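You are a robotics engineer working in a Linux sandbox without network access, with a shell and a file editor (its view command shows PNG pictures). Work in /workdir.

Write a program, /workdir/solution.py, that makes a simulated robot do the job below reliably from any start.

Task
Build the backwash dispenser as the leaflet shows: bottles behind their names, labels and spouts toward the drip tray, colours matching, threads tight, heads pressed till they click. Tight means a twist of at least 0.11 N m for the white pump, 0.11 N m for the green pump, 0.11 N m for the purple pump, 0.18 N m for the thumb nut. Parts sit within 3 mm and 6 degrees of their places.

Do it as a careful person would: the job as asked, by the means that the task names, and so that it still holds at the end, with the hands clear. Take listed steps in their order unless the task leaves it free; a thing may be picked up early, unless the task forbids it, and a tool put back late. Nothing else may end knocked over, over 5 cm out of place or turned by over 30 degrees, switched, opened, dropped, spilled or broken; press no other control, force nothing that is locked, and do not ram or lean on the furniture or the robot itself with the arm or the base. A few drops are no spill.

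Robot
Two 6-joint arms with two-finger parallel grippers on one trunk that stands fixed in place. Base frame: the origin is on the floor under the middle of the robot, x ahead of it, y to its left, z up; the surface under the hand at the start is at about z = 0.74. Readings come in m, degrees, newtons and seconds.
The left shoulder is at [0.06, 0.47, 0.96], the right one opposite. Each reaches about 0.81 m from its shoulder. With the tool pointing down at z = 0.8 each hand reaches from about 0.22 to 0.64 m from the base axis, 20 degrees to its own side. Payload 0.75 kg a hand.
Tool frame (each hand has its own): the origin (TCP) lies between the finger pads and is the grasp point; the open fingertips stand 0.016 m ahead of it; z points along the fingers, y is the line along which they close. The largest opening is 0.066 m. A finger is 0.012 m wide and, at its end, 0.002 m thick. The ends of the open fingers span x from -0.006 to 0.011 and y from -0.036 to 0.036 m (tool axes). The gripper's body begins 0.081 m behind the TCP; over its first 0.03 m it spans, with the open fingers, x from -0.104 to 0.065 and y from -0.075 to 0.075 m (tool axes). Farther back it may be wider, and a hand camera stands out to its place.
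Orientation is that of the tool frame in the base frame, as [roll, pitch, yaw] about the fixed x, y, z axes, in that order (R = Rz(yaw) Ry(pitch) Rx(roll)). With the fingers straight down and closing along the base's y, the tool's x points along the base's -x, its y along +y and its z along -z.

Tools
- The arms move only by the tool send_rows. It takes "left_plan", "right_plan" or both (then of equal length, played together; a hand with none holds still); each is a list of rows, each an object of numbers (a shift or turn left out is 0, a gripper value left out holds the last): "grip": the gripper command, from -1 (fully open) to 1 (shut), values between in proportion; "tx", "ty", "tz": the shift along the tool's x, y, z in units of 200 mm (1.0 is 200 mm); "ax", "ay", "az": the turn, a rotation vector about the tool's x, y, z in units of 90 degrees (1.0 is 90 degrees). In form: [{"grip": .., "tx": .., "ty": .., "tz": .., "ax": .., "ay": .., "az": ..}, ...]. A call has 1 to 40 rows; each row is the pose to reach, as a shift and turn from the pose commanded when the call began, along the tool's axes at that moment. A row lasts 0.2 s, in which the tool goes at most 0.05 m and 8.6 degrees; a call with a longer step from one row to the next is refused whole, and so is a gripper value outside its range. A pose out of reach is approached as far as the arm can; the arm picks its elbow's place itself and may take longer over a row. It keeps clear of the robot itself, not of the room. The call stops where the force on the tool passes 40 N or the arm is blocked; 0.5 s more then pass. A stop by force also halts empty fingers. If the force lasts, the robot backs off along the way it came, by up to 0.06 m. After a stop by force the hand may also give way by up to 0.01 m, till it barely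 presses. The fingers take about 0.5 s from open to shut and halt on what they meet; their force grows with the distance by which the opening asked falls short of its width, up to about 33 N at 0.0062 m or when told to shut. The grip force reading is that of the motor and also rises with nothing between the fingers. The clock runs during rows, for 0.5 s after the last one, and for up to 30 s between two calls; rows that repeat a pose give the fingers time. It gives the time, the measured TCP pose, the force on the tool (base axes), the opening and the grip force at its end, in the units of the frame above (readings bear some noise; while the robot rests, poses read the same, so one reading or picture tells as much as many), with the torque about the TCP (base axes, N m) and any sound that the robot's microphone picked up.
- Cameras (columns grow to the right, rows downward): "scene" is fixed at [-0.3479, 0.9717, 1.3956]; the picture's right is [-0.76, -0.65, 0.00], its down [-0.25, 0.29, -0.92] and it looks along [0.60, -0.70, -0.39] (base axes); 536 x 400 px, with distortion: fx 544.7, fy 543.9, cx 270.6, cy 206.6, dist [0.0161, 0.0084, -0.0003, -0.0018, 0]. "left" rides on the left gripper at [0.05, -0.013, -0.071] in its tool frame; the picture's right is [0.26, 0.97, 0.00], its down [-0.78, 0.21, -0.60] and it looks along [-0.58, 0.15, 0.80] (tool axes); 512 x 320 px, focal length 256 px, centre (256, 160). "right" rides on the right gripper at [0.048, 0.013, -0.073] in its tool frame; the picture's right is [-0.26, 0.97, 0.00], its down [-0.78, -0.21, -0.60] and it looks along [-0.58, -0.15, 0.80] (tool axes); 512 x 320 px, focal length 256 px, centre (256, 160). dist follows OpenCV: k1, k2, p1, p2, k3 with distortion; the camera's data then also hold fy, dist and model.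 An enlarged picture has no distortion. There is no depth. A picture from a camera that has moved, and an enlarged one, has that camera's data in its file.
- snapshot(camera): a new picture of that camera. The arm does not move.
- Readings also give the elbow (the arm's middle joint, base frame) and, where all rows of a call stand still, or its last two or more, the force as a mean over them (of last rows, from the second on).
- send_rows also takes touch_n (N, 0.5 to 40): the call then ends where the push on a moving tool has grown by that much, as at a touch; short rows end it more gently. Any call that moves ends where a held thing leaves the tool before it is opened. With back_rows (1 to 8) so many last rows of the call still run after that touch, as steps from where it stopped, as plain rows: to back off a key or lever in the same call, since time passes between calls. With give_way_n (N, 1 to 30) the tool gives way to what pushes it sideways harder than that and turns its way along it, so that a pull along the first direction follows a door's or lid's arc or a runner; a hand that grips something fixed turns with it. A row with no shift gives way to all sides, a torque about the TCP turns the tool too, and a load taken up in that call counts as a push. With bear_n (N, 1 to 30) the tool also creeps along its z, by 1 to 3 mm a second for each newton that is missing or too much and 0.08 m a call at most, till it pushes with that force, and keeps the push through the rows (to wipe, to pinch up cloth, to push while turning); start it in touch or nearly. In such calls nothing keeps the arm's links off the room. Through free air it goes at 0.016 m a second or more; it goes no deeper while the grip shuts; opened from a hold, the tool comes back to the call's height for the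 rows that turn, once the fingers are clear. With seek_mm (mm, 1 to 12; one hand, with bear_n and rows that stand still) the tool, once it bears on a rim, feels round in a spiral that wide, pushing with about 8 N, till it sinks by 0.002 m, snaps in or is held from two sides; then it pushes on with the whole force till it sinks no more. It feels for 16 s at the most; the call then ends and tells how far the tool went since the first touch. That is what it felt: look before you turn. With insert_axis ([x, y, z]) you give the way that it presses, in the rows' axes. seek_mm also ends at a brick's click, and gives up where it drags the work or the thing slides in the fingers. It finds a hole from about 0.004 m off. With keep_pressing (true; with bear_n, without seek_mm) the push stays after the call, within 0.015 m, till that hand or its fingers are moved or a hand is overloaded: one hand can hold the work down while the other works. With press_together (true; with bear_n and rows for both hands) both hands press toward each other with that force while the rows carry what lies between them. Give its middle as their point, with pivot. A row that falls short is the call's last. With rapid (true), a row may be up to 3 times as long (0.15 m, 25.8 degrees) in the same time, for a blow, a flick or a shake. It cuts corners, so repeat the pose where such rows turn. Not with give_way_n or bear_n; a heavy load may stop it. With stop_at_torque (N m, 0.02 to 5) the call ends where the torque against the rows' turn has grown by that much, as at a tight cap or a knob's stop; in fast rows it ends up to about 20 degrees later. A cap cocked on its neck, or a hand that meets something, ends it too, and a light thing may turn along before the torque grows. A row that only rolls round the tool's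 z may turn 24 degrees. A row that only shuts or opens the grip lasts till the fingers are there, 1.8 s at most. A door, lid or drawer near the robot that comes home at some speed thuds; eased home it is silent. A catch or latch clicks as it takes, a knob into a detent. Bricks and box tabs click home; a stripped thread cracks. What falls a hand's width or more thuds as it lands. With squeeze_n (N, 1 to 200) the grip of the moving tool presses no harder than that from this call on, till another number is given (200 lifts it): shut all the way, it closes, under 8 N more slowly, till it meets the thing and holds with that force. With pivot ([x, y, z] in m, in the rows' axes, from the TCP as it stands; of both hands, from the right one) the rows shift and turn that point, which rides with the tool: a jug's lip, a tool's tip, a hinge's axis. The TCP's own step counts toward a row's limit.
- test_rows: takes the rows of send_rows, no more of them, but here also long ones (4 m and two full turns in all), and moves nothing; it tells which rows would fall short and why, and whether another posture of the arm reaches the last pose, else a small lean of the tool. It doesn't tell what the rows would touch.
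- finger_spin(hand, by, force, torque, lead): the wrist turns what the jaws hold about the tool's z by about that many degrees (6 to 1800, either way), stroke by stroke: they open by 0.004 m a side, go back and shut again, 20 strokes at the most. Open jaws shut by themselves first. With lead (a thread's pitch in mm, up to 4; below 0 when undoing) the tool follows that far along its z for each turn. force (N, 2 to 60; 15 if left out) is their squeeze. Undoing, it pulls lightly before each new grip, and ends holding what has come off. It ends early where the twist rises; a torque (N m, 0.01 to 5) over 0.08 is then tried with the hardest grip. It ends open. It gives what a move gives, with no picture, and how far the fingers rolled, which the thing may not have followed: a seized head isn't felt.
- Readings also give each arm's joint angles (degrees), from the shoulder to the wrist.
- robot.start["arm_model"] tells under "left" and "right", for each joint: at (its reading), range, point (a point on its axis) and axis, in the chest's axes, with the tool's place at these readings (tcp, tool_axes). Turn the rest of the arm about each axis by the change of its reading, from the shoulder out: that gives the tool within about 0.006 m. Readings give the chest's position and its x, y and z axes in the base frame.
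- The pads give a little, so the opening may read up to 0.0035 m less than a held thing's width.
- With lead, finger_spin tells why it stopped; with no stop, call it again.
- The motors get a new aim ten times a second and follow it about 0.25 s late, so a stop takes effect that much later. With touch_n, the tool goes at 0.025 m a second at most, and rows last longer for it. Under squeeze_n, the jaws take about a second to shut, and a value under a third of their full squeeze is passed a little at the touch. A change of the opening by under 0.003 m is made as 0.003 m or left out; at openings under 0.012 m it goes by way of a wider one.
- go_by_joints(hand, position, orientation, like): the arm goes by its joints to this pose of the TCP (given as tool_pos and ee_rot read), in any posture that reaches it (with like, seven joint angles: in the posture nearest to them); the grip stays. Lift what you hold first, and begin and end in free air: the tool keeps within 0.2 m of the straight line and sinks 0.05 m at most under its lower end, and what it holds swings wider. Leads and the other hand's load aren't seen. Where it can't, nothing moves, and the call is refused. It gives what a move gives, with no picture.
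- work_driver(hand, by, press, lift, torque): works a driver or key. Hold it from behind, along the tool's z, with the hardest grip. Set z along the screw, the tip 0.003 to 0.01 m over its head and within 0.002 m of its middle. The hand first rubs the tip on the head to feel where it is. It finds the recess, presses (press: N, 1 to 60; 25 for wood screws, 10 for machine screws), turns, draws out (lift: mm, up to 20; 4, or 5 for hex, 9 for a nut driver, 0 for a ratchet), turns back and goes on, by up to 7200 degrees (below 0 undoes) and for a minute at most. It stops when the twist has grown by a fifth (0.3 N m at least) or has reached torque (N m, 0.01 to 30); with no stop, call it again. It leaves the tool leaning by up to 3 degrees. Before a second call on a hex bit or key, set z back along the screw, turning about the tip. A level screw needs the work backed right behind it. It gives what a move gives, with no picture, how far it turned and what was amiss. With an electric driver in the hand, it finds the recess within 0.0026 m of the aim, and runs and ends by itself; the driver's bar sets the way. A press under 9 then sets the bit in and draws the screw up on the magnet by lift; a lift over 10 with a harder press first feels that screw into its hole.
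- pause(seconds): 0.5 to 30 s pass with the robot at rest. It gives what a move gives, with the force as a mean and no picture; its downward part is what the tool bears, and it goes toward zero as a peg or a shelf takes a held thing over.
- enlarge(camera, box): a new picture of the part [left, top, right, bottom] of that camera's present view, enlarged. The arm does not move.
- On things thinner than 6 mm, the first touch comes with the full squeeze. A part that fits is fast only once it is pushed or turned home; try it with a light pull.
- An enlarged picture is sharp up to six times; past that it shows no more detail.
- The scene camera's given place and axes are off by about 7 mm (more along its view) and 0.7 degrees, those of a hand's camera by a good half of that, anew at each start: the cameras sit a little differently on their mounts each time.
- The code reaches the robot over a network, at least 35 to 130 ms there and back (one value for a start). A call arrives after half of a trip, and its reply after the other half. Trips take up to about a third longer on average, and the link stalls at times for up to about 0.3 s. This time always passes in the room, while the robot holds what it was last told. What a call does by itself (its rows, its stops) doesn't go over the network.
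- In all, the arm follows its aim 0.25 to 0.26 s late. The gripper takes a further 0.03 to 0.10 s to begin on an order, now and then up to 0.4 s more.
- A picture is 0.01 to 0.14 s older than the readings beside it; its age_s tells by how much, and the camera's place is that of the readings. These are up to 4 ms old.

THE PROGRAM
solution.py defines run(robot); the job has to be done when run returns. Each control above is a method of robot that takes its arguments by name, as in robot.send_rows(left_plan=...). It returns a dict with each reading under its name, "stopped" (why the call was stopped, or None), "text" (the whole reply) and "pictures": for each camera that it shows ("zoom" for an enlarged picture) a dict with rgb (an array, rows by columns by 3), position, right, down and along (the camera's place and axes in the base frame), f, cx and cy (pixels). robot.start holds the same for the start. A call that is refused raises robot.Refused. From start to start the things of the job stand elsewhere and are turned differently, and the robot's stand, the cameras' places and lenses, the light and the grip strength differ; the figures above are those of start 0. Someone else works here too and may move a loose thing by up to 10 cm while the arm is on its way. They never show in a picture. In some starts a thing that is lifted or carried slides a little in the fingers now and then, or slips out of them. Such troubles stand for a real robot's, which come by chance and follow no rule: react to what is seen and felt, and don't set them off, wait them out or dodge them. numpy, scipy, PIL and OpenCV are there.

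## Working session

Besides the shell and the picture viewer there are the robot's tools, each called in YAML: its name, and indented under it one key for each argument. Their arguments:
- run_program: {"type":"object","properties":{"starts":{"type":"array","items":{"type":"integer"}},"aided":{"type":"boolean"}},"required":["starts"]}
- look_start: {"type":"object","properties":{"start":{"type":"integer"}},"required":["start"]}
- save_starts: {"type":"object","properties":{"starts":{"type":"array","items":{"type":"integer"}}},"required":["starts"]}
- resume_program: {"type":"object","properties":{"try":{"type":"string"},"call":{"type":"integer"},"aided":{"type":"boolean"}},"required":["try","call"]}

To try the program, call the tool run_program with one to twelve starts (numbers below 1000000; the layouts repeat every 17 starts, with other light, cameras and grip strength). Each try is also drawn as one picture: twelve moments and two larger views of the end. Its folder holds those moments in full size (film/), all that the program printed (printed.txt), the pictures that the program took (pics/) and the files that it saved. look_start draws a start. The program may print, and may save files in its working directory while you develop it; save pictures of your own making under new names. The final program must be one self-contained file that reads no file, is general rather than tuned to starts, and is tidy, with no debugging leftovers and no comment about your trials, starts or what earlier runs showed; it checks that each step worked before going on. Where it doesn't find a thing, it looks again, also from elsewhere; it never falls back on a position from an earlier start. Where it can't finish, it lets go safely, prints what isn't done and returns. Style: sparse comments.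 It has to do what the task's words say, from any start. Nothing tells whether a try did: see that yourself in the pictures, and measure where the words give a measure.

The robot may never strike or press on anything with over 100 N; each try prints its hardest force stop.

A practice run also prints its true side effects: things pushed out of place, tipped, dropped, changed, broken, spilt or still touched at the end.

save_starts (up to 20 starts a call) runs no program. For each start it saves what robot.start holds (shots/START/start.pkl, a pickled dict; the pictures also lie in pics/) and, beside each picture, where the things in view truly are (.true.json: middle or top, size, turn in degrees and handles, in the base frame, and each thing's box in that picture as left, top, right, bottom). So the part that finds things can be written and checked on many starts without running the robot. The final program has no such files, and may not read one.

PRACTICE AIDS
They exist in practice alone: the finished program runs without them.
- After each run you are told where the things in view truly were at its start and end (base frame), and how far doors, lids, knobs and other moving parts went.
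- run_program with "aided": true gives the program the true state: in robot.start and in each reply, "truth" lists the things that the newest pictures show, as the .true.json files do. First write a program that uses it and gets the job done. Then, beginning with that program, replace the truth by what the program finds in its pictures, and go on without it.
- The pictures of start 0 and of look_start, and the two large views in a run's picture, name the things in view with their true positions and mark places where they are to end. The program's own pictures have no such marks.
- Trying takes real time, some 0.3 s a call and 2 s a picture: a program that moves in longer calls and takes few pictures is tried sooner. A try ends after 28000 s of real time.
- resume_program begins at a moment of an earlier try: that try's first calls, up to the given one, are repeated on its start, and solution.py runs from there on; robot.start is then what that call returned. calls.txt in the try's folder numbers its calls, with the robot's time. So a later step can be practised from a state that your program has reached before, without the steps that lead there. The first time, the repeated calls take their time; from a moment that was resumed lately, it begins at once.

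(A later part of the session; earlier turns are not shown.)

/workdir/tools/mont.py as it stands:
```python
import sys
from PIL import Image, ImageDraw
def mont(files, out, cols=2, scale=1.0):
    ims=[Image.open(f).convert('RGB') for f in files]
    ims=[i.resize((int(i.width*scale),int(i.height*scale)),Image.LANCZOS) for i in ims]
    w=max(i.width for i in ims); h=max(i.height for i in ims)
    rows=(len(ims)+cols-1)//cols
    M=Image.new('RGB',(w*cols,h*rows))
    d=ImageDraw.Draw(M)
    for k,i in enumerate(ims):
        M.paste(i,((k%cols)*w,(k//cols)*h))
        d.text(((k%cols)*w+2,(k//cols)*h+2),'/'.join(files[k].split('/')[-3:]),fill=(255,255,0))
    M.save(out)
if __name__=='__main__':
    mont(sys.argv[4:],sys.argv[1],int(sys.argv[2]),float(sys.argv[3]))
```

View /workdir/tmp/a.png

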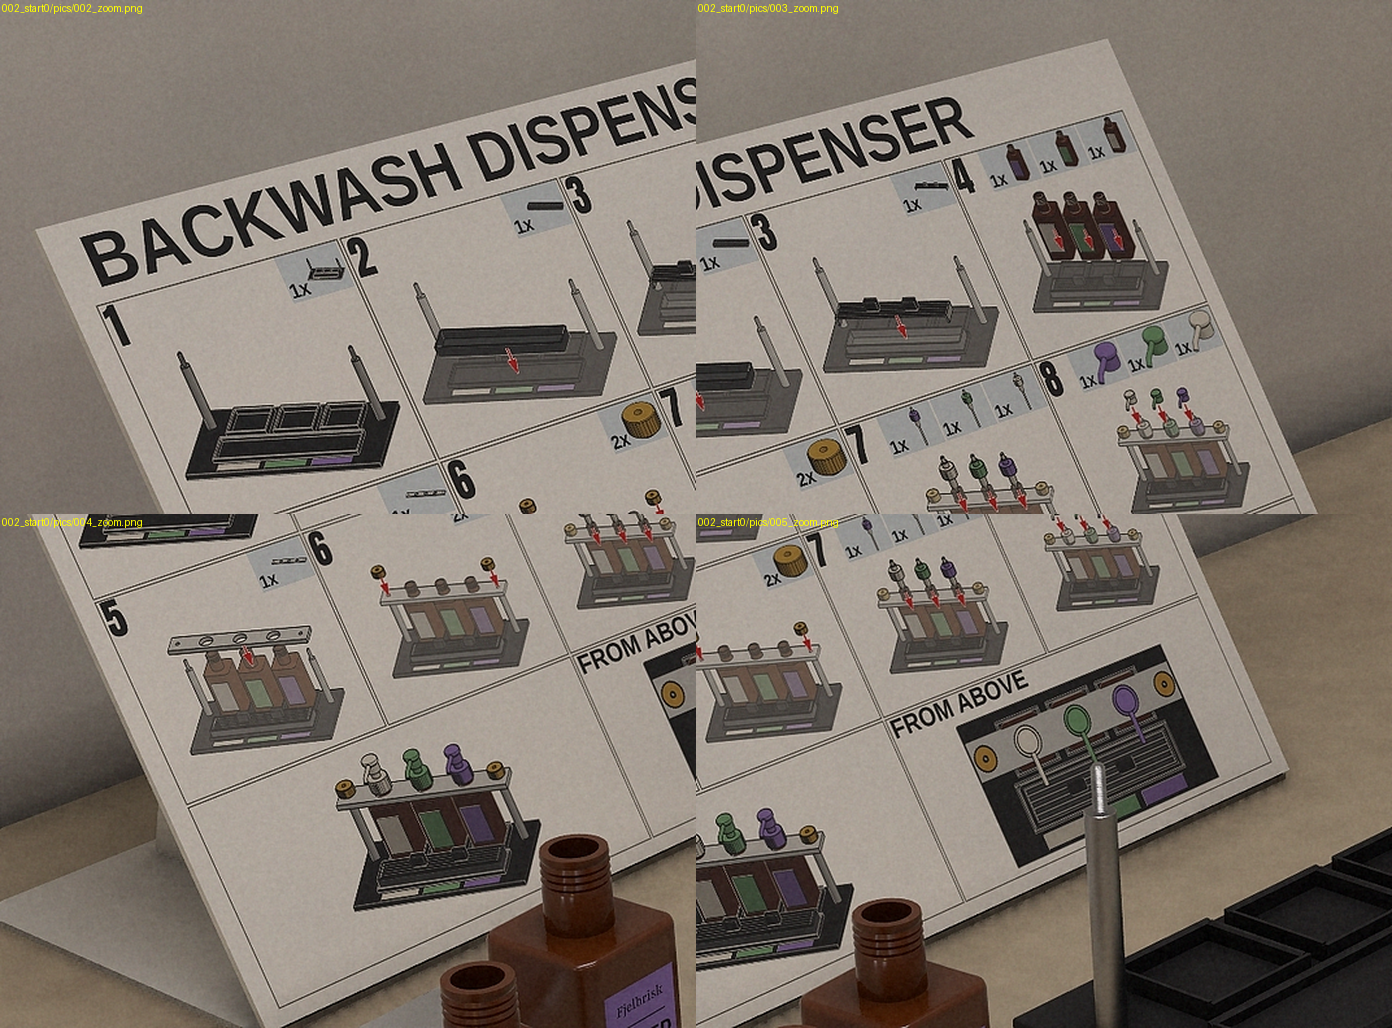

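View /workdir/tmp/b.png

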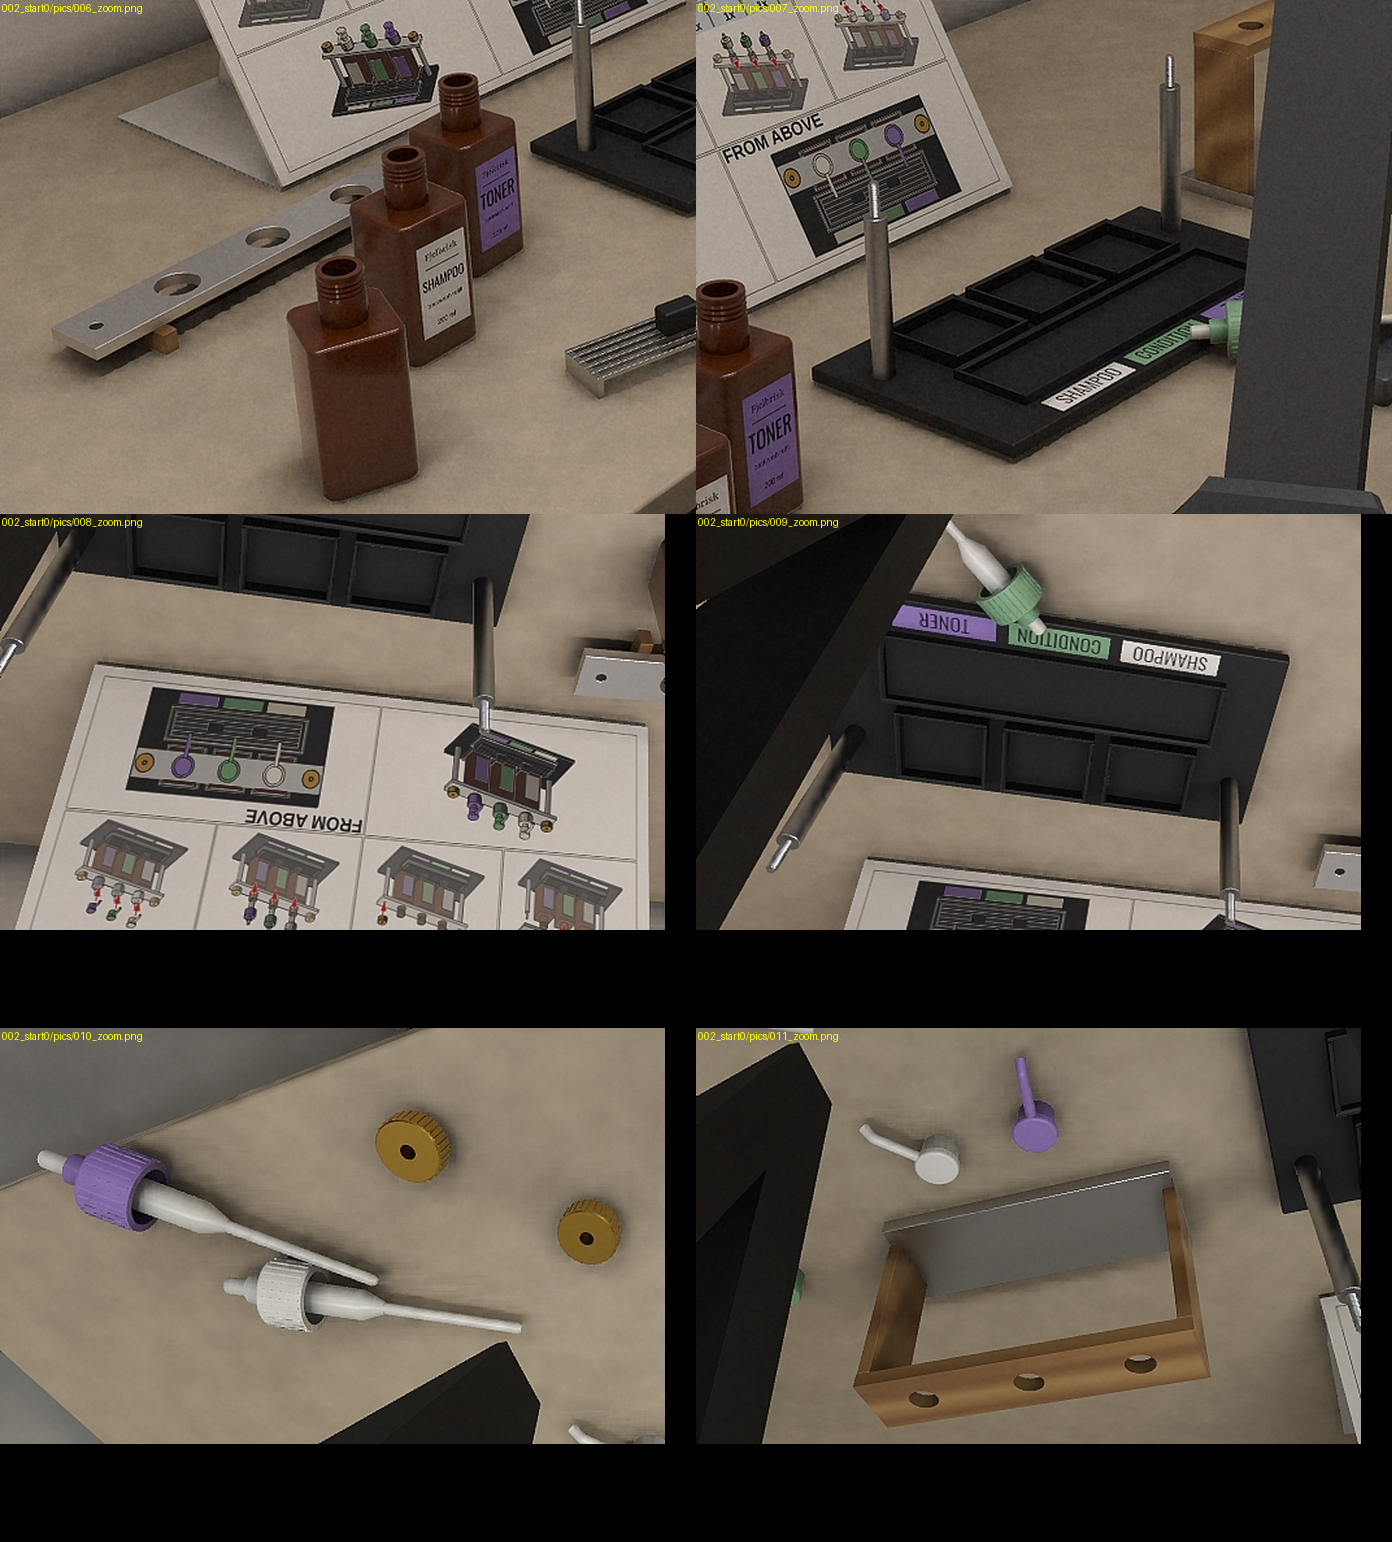

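```bash
cd /workdir; cat > tools/lay.py <<'EOF'
import json, glob, numpy as np
from PIL import Image, ImageDraw
M=Image.new('RGB',(1500,1500),'white'); d=ImageDraw.Draw(M)
for s in range(17):
    T={}
    for c in ['scene','left','right']:
        for t in json.load(open(f'shots/{s}/pics/000_{c}.true.json'))['things']:
            T[(t['name'],tuple(t['centre']))]=t
    print('start',s,len(T))
    for k,t in sorted(T.items()):
        print('   ',t['name'][:18].ljust(18),t['centre'],t['size'],t['yaw'],t['tilt'], {k:v for k,v in t.items() if k not in('name','centre','size','yaw','tilt','box','foot_top_z')} or '')
EOF
python3 tools/lay.py | awk '/start/{n++} n<=4'; python3 tools/mont.py tmp/a.png 3 0.95 shots/{0,1,2,3,4,5,6,7,8}/pics/000_scene.png;  python3 tools/mont.py tmp/b.png 3 0.95 shots/{9,10,11,12,13,14,15,16}/pics/000_scene.png
```

```text
start 0 16
    conditioner refill [0.449, 0.448, 0.802] [0.052, 0.052, 0.124] 71.0 0 
    dispenser stand    [0.593, -0.007, 0.804] [0.292, 0.152, 0.128] -87.0 0 
    drip grid          [0.395, 0.218, 0.755] [0.202, 0.038, 0.03] -103.0 0 
    drip tray          [0.426, -0.145, 0.749] [0.21, 0.046, 0.018] -87.0 0 
    green pump         [0.472, -0.069, 0.759] [0.034, 0.034, 0.139] 120.0 93 
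    green pump head    [0.665, -0.503, 0.749] [0.026, 0.059, 0.019] -13.0 0 
    locking bar        [0.669, 0.354, 0.758] [0.288, 0.042, 0.008] -84.0 0 
    pump holder        [0.664, -0.303, 0.796] [0.19, 0.07, 0.113] -87.0 0 
    purple pump        [0.394, -0.481, 0.755] [0.034, 0.034, 0.139] 49.0 88 
    purple pump head   [0.556, -0.277, 0.749] [0.026, 0.059, 0.019] -96.0 0 
    shampoo refill bot [0.527, 0.346, 0.802] [0.052, 0.052, 0.124] -87.0 0 
    thumb nut          [0.386, -0.377, 0.748] [0.027, 0.027, 0.017] -159.0 0 
    thumb nut          [0.442, -0.318, 0.748] [0.027, 0.027, 0.017] -112.0 0 
    toner refill bottl [0.583, 0.26, 0.802] [0.052, 0.052, 0.124] -82.0 0 
    white pump         [0.452, -0.434, 0.755] [0.034, 0.034, 0.139] 64.0 88 
    white pump head    [0.572, -0.353, 0.749] [0.026, 0.059, 0.019] -44.0 0 
start 1 16
    conditioner refill [0.425, 0.418, 0.802] [0.052, 0.052, 0.124] -135.0 0 
    dispenser stand    [0.588, 0.102, 0.804] [0.292, 0.152, 0.128] -88.0 0 
    drip grid          [0.394, 0.212, 0.755] [0.202, 0.038, 0.03] -84.0 0 
    drip tray          [0.444, -0.038, 0.749] [0.21, 0.046, 0.018] -86.0 0 
    green pump         [0.442, 0.061, 0.761] [0.034, 0.034, 0.139] -6.0 90 
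    green pump head    [0.568, -0.397, 0.749] [0.026, 0.059, 0.019] 81.0 0 
    locking bar        [0.606, 0.432, 0.758] [0.288, 0.042, 0.008] -86.0 0 
    pump holder        [0.702, -0.184, 0.796] [0.19, 0.07, 0.113] -86.0 0 
    purple pump        [0.741, -0.227, 0.759] [0.034, 0.034, 0.139] -81.0 76 
    purple pump head   [0.596, -0.179, 0.749] [0.026, 0.059, 0.019] -99.0 0 
    shampoo refill bot [0.517, 0.447, 0.802] [0.052, 0.052, 0.124] -103.0 0 
    thumb nut          [0.469, -0.178, 0.748] [0.027, 0.027, 0.017] 158.0 0 
    thumb nut          [0.47, -0.368, 0.748] [0.027, 0.027, 0.017] -144.0 0 
    toner refill bottl [0.468, 0.328, 0.802] [0.052, 0.052, 0.124] -51.0 0 
    white pump         [0.421, -0.258, 0.752] [0.034, 0.034, 0.139] -41.0 82 
    white pump head    [0.587, -0.234, 0.749] [0.026, 0.059, 0.019] -75.0 0 
start 2 16
    conditioner refill [0.525, 0.501, 0.802] [0.052, 0.052, 0.124] -10.0 0 
    dispenser stand    [0.574, 0.021, 0.804] [0.292, 0.152, 0.128] -93.0 0 
    drip grid          [0.371, 0.336, 0.755] [0.202, 0.038, 0.03] 88.0 0 
    drip tray          [0.433, -0.097, 0.749] [0.21, 0.046, 0.018] 82.0 0 
    green pump         [0.383, -0.25, 0.752] [0.034, 0.034, 0.139] 148.0 82 
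    green pump head    [0.495, -0.416, 0.749] [0.026, 0.059, 0.019] 27.0 0 
    locking bar        [0.648, 0.342, 0.758] [0.288, 0.042, 0.008] -93.0 0 
    pump holder        [0.613, -0.282, 0.796] [0.19, 0.07, 0.113] -93.0 0 
    purple pump        [0.645, -0.273, 0.756] [0.034, 0.034, 0.139] -93.0 89 
    purple pump head   [0.533, -0.194, 0.749] [0.026, 0.059, 0.019] 54.0 0 
    shampoo refill bot [0.517, 0.334, 0.802] [0.052, 0.052, 0.124] -85.0 0 
    thumb nut          [0.345, -0.423, 0.748] [0.027, 0.027, 0.017] 5.0 0 
    thumb nut          [0.358, -0.361, 0.748] [0.027, 0.027, 0.017] 86.0 0 
    toner refill bottl [0.532, 0.232, 0.802] [0.052, 0.052, 0.124] -130.0 0 
    white pump         [0.41, -0.349, 0.752] [0.034, 0.034, 0.139] 175.0 82 
    white pump head    [0.497, -0.28, 0.749] [0.026, 0.059, 0.019] -78.0 0 
start 3 16
    conditioner refill [0.392, 0.343, 0.802] [0.052, 0.052, 0.124] 121.0 0 
    dispenser stand    [0.529, -0.031, 0.804] [0.292, 0.152, 0.128] -93.0 0 
    drip grid          [0.285, -0.088, 0.755] [0.202, 0.038, 0.03] 85.0 0 
    drip tray          [0.391, -0.148, 0.749] [0.21, 0.046, 0.018] -92.0 0 
    green pump         [0.339, -0.456, 0.752] [0.034, 0.034, 0.139] -64.0 82 
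    green pump head    [0.465, -0.398, 0.749] [0.026, 0.059, 0.019] -89.0 0 
    locking bar        [0.576, 0.283, 0.758] [0.288, 0.042, 0.008] -97.0 0 
    pump holder        [0.57, -0.333, 0.796] [0.19, 0.07, 0.113] -93.0 0 
    purple pump        [0.276, -0.436, 0.755] [0.034, 0.034, 0.139] 69.0 88 
    purple pump head   [0.459, -0.288, 0.749] [0.026, 0.059, 0.019] 60.0 0 
    shampoo refill bot [0.472, 0.312, 0.802] [0.052, 0.052, 0.124] -81.0 0 
    thumb nut          [0.269, -0.384, 0.748] [0.027, 0.027, 0.017] -100.0 0 
    thumb nut          [0.528, -0.492, 0.748] [0.027, 0.027, 0.017] 112.0 0 
    toner refill bottl [0.409, 0.141, 0.802] [0.052, 0.052, 0.124] -81.0 0 
    white pump         [0.601, -0.5, 0.752] [0.034, 0.034, 0.139] 1.0 82 
    white pump head    [0.342, -0.295, 0.749] [0.026, 0.059, 0.019] -98.0 0 
```

View /workdir/tmp/a.png

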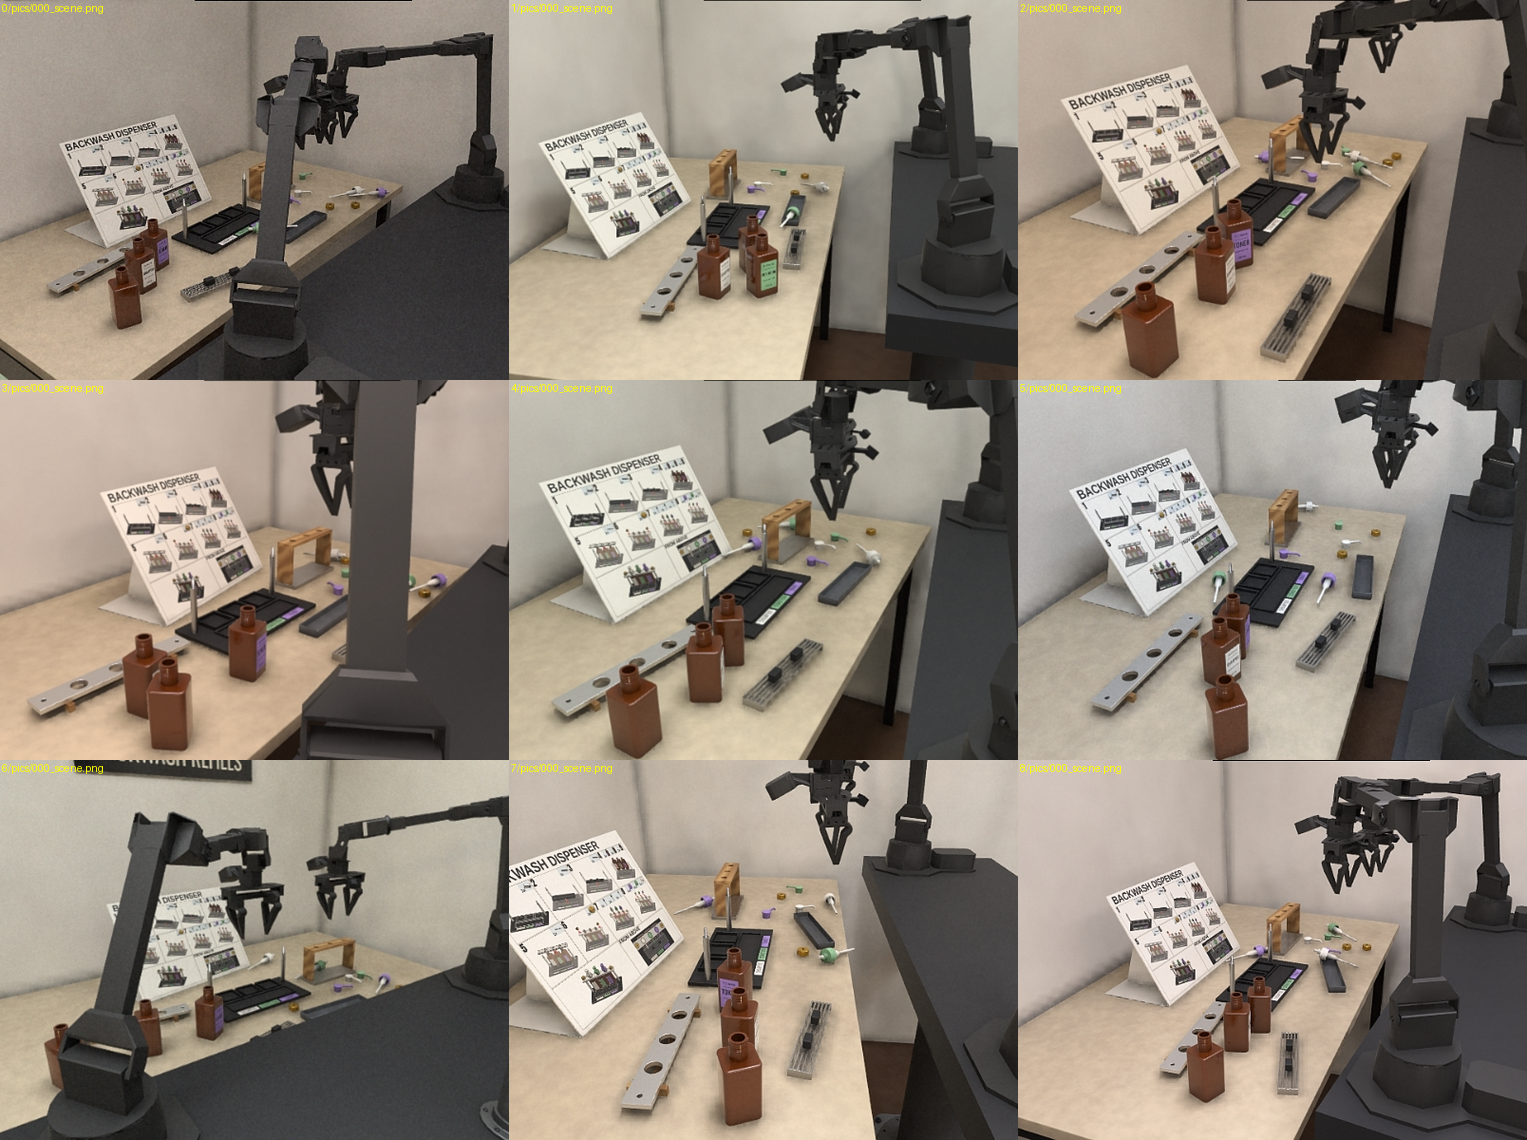

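View /workdir/tmp/b.png

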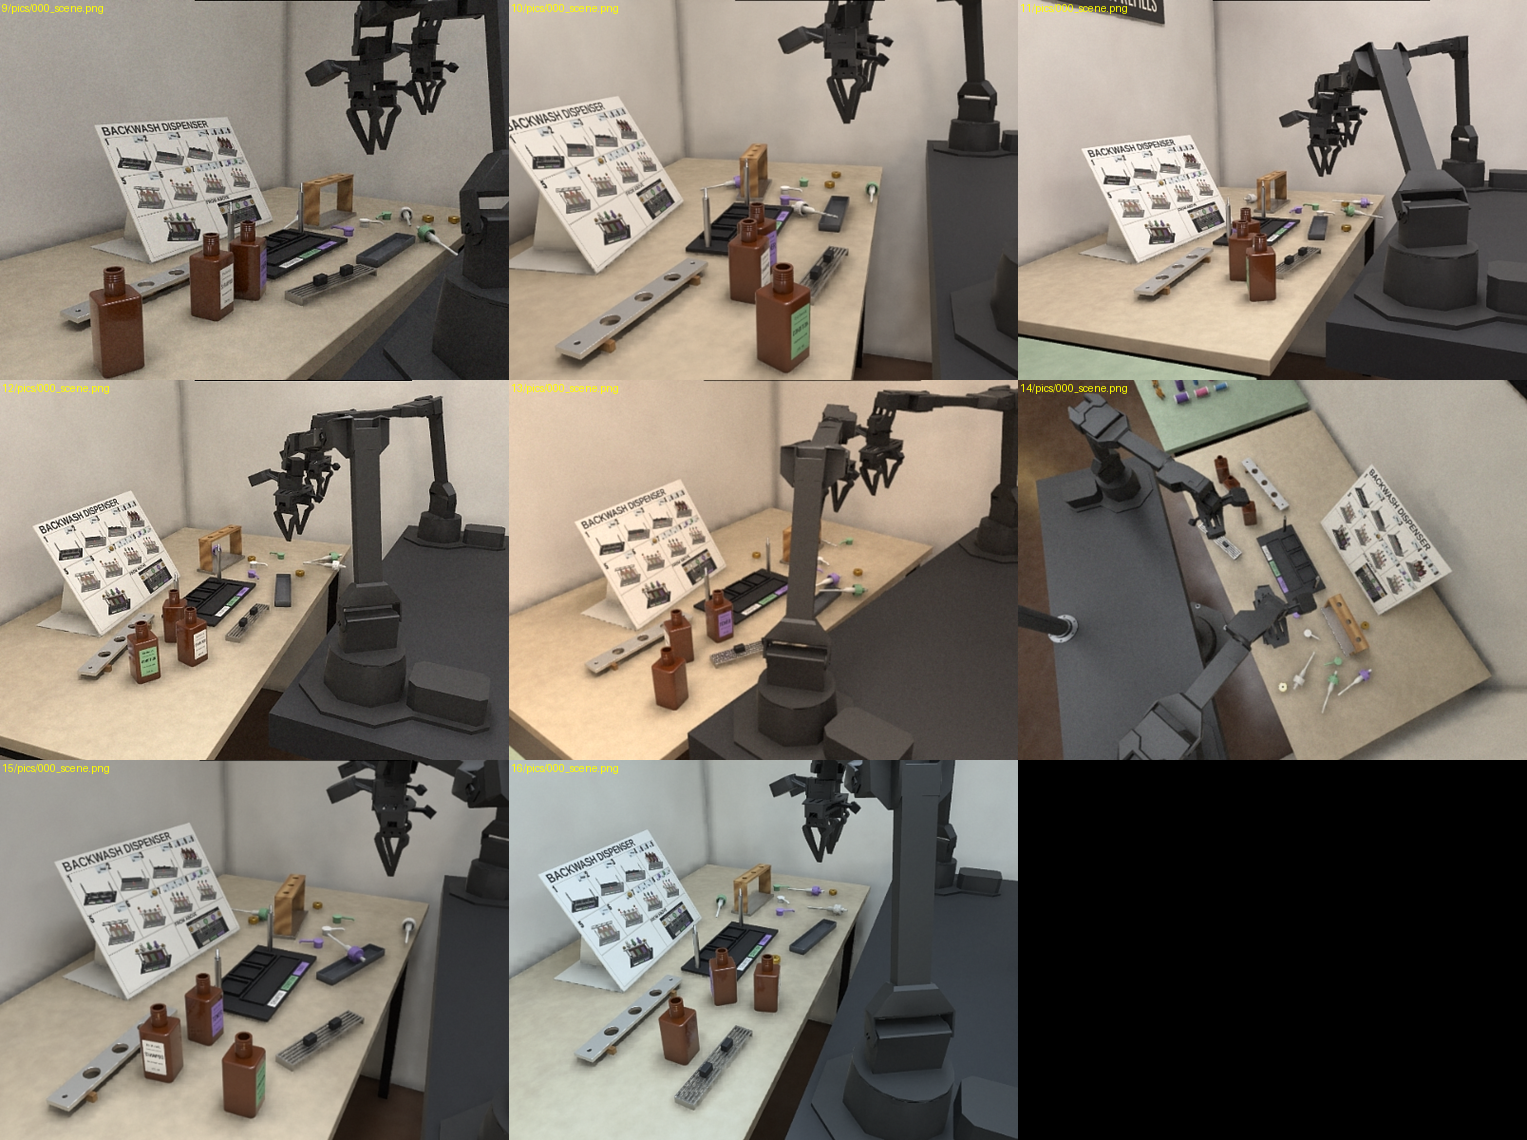

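```bash
cd /workdir; cat > tools/lay.py <<'EOF'
import json, glob, numpy as np, pickle
from PIL import Image, ImageDraw
W,H=560,300
M=Image.new('RGB',(W*3,H*6),'white'); d=ImageDraw.Draw(M)
S=430
col={'white':'gray','green':'green','purple':'purple','thumb':'orange','shampoo':'gray','conditioner':'green','toner':'purple'}
for s in range(17):
    T={}
    for c in ['scene','left','right']:
        for t in json.load(open(f'shots/{s}/pics/000_{c}.true.json'))['things']:
            T[(t['name'],tuple(t['centre']))]=t
    ox,oy=(s%3)*W,(s//3)*H
    P=lambda p:(ox+W/2-p[1]*S, oy+H-(p[0]-0.17)*S)
    d.rectangle([ox,oy,ox+W,oy+H],outline='black'); d.text((ox+4,oy+4),f'{s} n={len(T)}',fill='red')
    for sh in (0.47,-0.47):
        for r in (0.6,):
            c=P((0.06,sh)); pts=[P((0.06+r*np.cos(a),sh+r*np.sin(a))) for a in np.linspace(-1.4,1.4,50)]
            pts=[p for p in pts if ox<p[0]<ox+W and oy<p[1]<oy+H]
            d.line(pts,fill=(200,200,255))
    for k,t in T.items():
        c=np.array(t['centre'][:2]); a=np.radians(t['yaw']); u=np.array([np.cos(a),np.sin(a)]); v=np.array([-u[1],u[0]])
        cc=col.get(t['name'].split()[0],'black')
        sx,sy,sz=t['size']
        if t['name'].endswith(' pump'):
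            d.line([P(c-u*.07),P(c+u*.07)],fill=cc,width=3); p=P(c+u*0.04); d.ellipse([p[0]-7,p[1]-7,p[0]+7,p[1]+7],fill=cc); d.text(P(c),str(t['tilt']),fill='red')
        else:
            d.polygon([P(c+u*sx/2*i+v*sy/2*j) for i,j in((1,1),(1,-1),(-1,-1),(-1,1))],outline=cc)
            d.line([P(c),P(c-v*sy/2)],fill=cc)
    st=pickle.load(open(f'shots/{s}/start.pkl','rb'))
    print(s,np.round(st['pictures']['scene']['position'],2),st['pictures']['scene']['rgb'].shape,round(st['pictures']['scene']['f']),st['pictures']['left']['rgb'].shape,round(st['pictures']['left']['f']),round(st['pictures']['right']['f']),st['chest position'],st['arm_model']['left']['point'][1],st['left_tool_pos'],st['right_tool_pos'],[t['foot_top_z'] for t in T.values() if 'stand' in t['name']], [t['size'] for t in T.values() if 'stand' in t['name']])
M.save('tmp/a.png')
print(st.keys(), {k:v for k,v in st['pictures']['left'].items() if k!='rgb'})
EOF
python3 tools/lay.py
```

```text
0 [-0.35  0.97  1.4 ] (400, 536, 3) 545 (320, 512, 3) 256 256 [0.0001, -0.0, 0.9601] [0.06, 0.47, 0.0] [0.2876, 0.0313, 1.0708] [0.3629, -0.2065, 1.0188] [[0.74, 0.868]] [[0.292, 0.152, 0.128]]
1 [0.2  1.33 1.27] (400, 536, 3) 545 (320, 512, 3) 256 256 [0.0, -0.0001, 0.9599] [0.06, 0.47, 0.0] [0.3278, 0.1316, 1.0153] [0.3802, -0.1711, 0.9732] [[0.74, 0.868]] [[0.292, 0.152, 0.128]]
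2 [0.18 0.91 1.23] (400, 536, 3) 509 (320, 512, 3) 256 256 [-0.0, 0.0, 0.9599] [0.06, 0.47, 0.0] [0.3921, 0.1408, 0.9523] [0.3649, -0.2031, 1.0443] [[0.74, 0.868]] [[0.292, 0.152, 0.128]]
3 [-0.04  0.76  1.21] (400, 536, 3) 529 (320, 512, 3) 256 256 [0.0002, -0.0, 0.96] [0.06, 0.47, 0.0] [0.2819, 0.0669, 1.0486] [0.3873, -0.2567, 1.0641] [[0.74, 0.868]] [[0.292, 0.152, 0.128]]
4 [0.18 0.89 1.26] (400, 536, 3) 545 (320, 512, 3) 256 256 [-0.0001, -0.0, 0.9599] [0.06, 0.47, 0.0] [0.3392, 0.0985, 1.0107] [0.4021, -0.2567, 0.9813] [[0.74, 0.868]] [[0.292, 0.152, 0.128]]
5 [0.16 0.92 1.29] (400, 536, 3) 487 (320, 512, 3) 256 256 [-0.0002, 0.0, 0.96] [0.06, 0.47, 0.0] [0.2719, 0.1, 1.0665] [0.3225, -0.1423, 1.0146] [[0.74, 0.868]] [[0.292, 0.152, 0.128]]
6 [-0.36  0.54  1.22] (400, 536, 3) 411 (320, 512, 3) 256 256 [-0.0, -0.0001, 0.9601] [0.06, 0.47, 0.0] [0.3467, 0.0636, 0.9964] [0.3561, -0.2175, 1.0023] [[0.74, 0.868]] [[0.292, 0.152, 0.128]]
7 [0.39 0.94 1.22] (400, 536, 3) 470 (320, 512, 3) 256 256 [0.0001, -0.0, 0.9602] [0.06, 0.47, 0.0] [0.3354, 0.1119, 1.0164] [0.3077, -0.1737, 1.064] [[0.74, 0.868]] [[0.292, 0.152, 0.128]]
8 [-0.06  1.2   1.35] (400, 536, 3) 545 (320, 512, 3) 256 256 [0.0001, -0.0001, 0.9601] [0.06, 0.47, 0.0] [0.3216, 0.1477, 1.0631] [0.3299, -0.1249, 1.0417] [[0.74, 0.868]] [[0.292, 0.152, 0.128]]
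9 [0.02 0.95 1.07] (400, 536, 3) 545 (320, 512, 3) 256 256 [0.0002, -0.0001, 0.96] [0.06, 0.47, 0.0] [0.3296, 0.1287, 0.9877] [0.3496, -0.2288, 1.0388] [[0.74, 0.868]] [[0.292, 0.152, 0.128]]
10 [0.21 0.96 1.11] (400, 536, 3) 510 (320, 512, 3) 256 256 [0.0001, 0.0001, 0.9599] [0.06, 0.47, 0.0] [0.3224, 0.1465, 1.0079] [0.3298, -0.1269, 1.0313] [[0.74, 0.868]] [[0.292, 0.152, 0.128]]
11 [-0.    1.21  1.12] (400, 536, 3) 545 (320, 512, 3) 256 256 [-0.0, -0.0001, 0.96] [0.06, 0.47, 0.0] [0.3509, 0.0278, 0.9507] [0.3684, -0.2466, 0.9893] [[0.74, 0.868]] [[0.292, 0.152, 0.128]]
12 [-0.1   1.23  1.33] (400, 536, 3) 545 (320, 512, 3) 256 256 [-0.0, 0.0001, 0.9599] [0.06, 0.47, 0.0] [0.3253, 0.1376, 0.9899] [0.374, -0.1847, 1.011] [[0.74, 0.868]] [[0.292, 0.152, 0.128]]
13 [-0.34  0.99  1.42] (400, 536, 3) 545 (320, 512, 3) 256 256 [0.0001, -0.0001, 0.9601] [0.06, 0.47, 0.0] [0.2763, 0.0855, 1.0578] [0.2635, -0.119, 1.0657] [[0.74, 0.868]] [[0.292, 0.152, 0.128]]
14 [ 0.36 -0.39  1.84] (400, 536, 3) 328 (320, 512, 3) 256 256 [0.0002, 0.0001, 0.96] [0.06, 0.47, 0.0] [0.337, 0.1058, 0.9952] [0.4065, -0.229, 0.9847] [[0.74, 0.868]] [[0.292, 0.152, 0.128]]
15 [0.21 0.93 1.28] (400, 536, 3) 541 (320, 512, 3) 256 256 [-0.0001, 0.0001, 0.96] [0.06, 0.47, 0.0] [0.2855, 0.0429, 1.0363] [0.3101, -0.1689, 1.049] [[0.74, 0.868]] [[0.292, 0.152, 0.128]]
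16 [0.08 0.88 1.28] (400, 536, 3) 435 (320, 512, 3) 256 256 [0.0, 0.0001, 0.96] [0.06, 0.47, 0.0] [0.2787, 0.0779, 1.0583] [0.3193, -0.1508, 1.0262] [[0.74, 0.868]] [[0.292, 0.152, 0.128]]
dict_keys(['stopped', 'text', 'clock', 'left_tool_pos', 'left_ee_rot', 'left_contact_force', 'left_wrist_torque', 'left_finger_gap', 'left_grasp_force', 'left_joint angles', 'left_elbow', 'right_tool_pos', 'right_ee_rot', 'right_contact_force', 'right_wrist_torque', 'right_finger_gap', 'right_grasp_force', 'right_joint angles', 'right_elbow', 'chest position', 'chest axes', 'pictures', 'arm_model']) {'position': array([0.2312, 0.0642, 1.1315]), 'right': array([-0.2542,  0.9668,  0.0222]), 'down': array([0.7822, 0.1921, 0.5926]), 'along': array([ 0.5686,  0.1681, -0.8052]), 'f': 255.9, 'cx': 256.0, 'cy': 160.0, 'age_s': 0.053}
```

View /workdir/tmp/a.png

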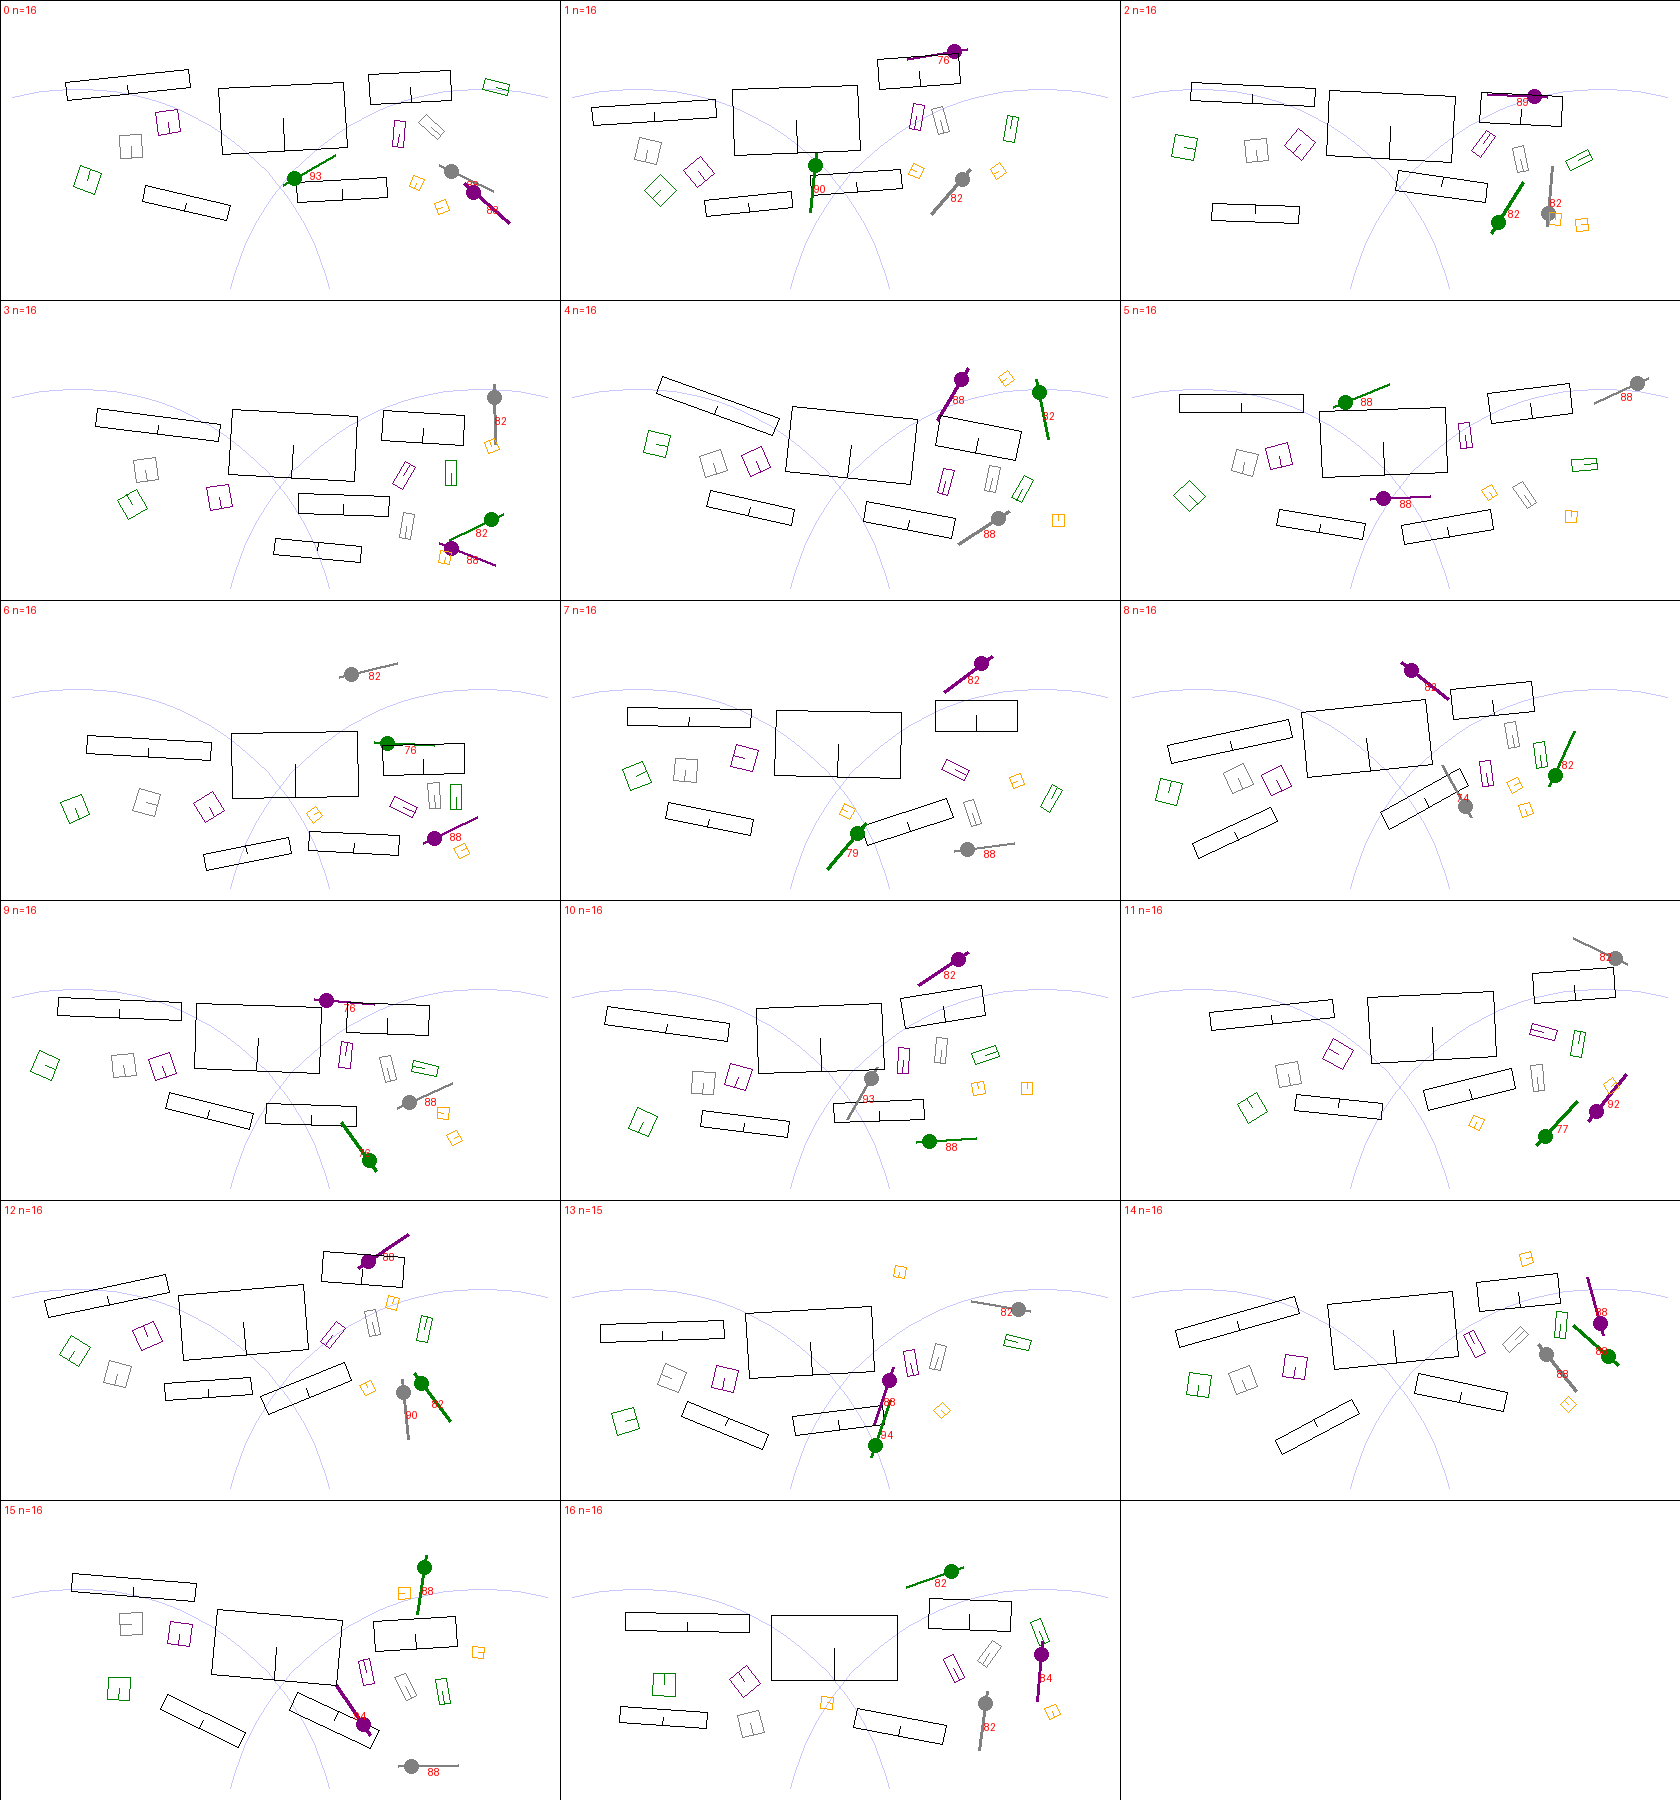

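```bash
cd /workdir
cat > solution.py <<'EOF'
import numpy as np, pickle, time, os, sys
from scipy.spatial.transform import Rotation as Rot
def pose(r,h):
    return np.array(r[h+'_tool_pos']), Rot.from_euler('xyz', r[h+'_ee_rot'], degrees=True).as_matrix()
def rows(p0,R0,p1,R1,grip=None,v=0.04,w=7):
    d=R0.T@(p1-p0); a=Rot.from_matrix(R0.T@R1).as_rotvec()
    n=int(max(np.linalg.norm(d)/v,np.degrees(np.linalg.norm(a))/w))+1
    out=[]
    for i in range(1,n+1):
        s=i/n
        r=dict(zip(('tx','ty','tz','ax','ay','az'),map(float,np.r_[d*s/0.2,a*s/(np.pi/2)])))
        if grip is not None: r['grip']=grip
        out.append(r)
    return out
def run(robot):
    print(os.getcwd(), os.listdir('.'), os.cpu_count(), sys.version)
    r=robot.start
    p,R=pose(r,'right')
    t=time.time()
    p1=np.array([0.45,-0.35,0.95]); R1=Rot.from_euler('xyz',[180,0,180],degrees=True).as_matrix()
    r=robot.send_rows(right_plan=rows(p,R,p1,R1))
    print(time.time()-t, r['text'], list(r.keys()), list(r['pictures'].keys()))
    t=time.time(); r=robot.pause(seconds=1); print(time.time()-t, r['text'])
    for k in range(12):
        t=time.time()
        r=robot.send_rows(right_plan=[dict(tx=(0.001 if k<6 else -0.001)/0.2)])
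        print(round(time.time()-t,2), r['clock'], r['right_tool_pos'], r['right_ee_rot'], r['right_joint angles'],r['right_contact_force'])
    t=time.time(); r=robot.test_rows(right_plan=rows(p1,R1,np.array([0.63,0,0.9]),R1)); print(time.time()-t, r['text'])
    t=time.time(); r=robot.snapshot(camera='right'); print(time.time()-t, r['text'], r.keys())
    t=time.time(); r=robot.enlarge(camera='right',box=[128,80,384,240]); print(time.time()-t, r['text'], r.keys())
    t=time.time(); r=robot.go_by_joints(hand='right',position=[0.4,-0.4,0.9],orientation=[180,0,180]); print(time.time()-t, r['text'])
    t=time.time(); r=robot.send_rows(right_plan=[dict(grip=1)]); print(time.time()-t, r['text'])
    t=time.time(); r=robot.go_by_joints(hand='right',position=[0.4,-0.4,0.9],orientation=[180,0,90]); print(time.time()-t, r['text'])
    t=time.time(); r=robot.finger_spin(hand='right',by=180); print(time.time()-t, r['text'])
EOF
```

```text
(no output)
```

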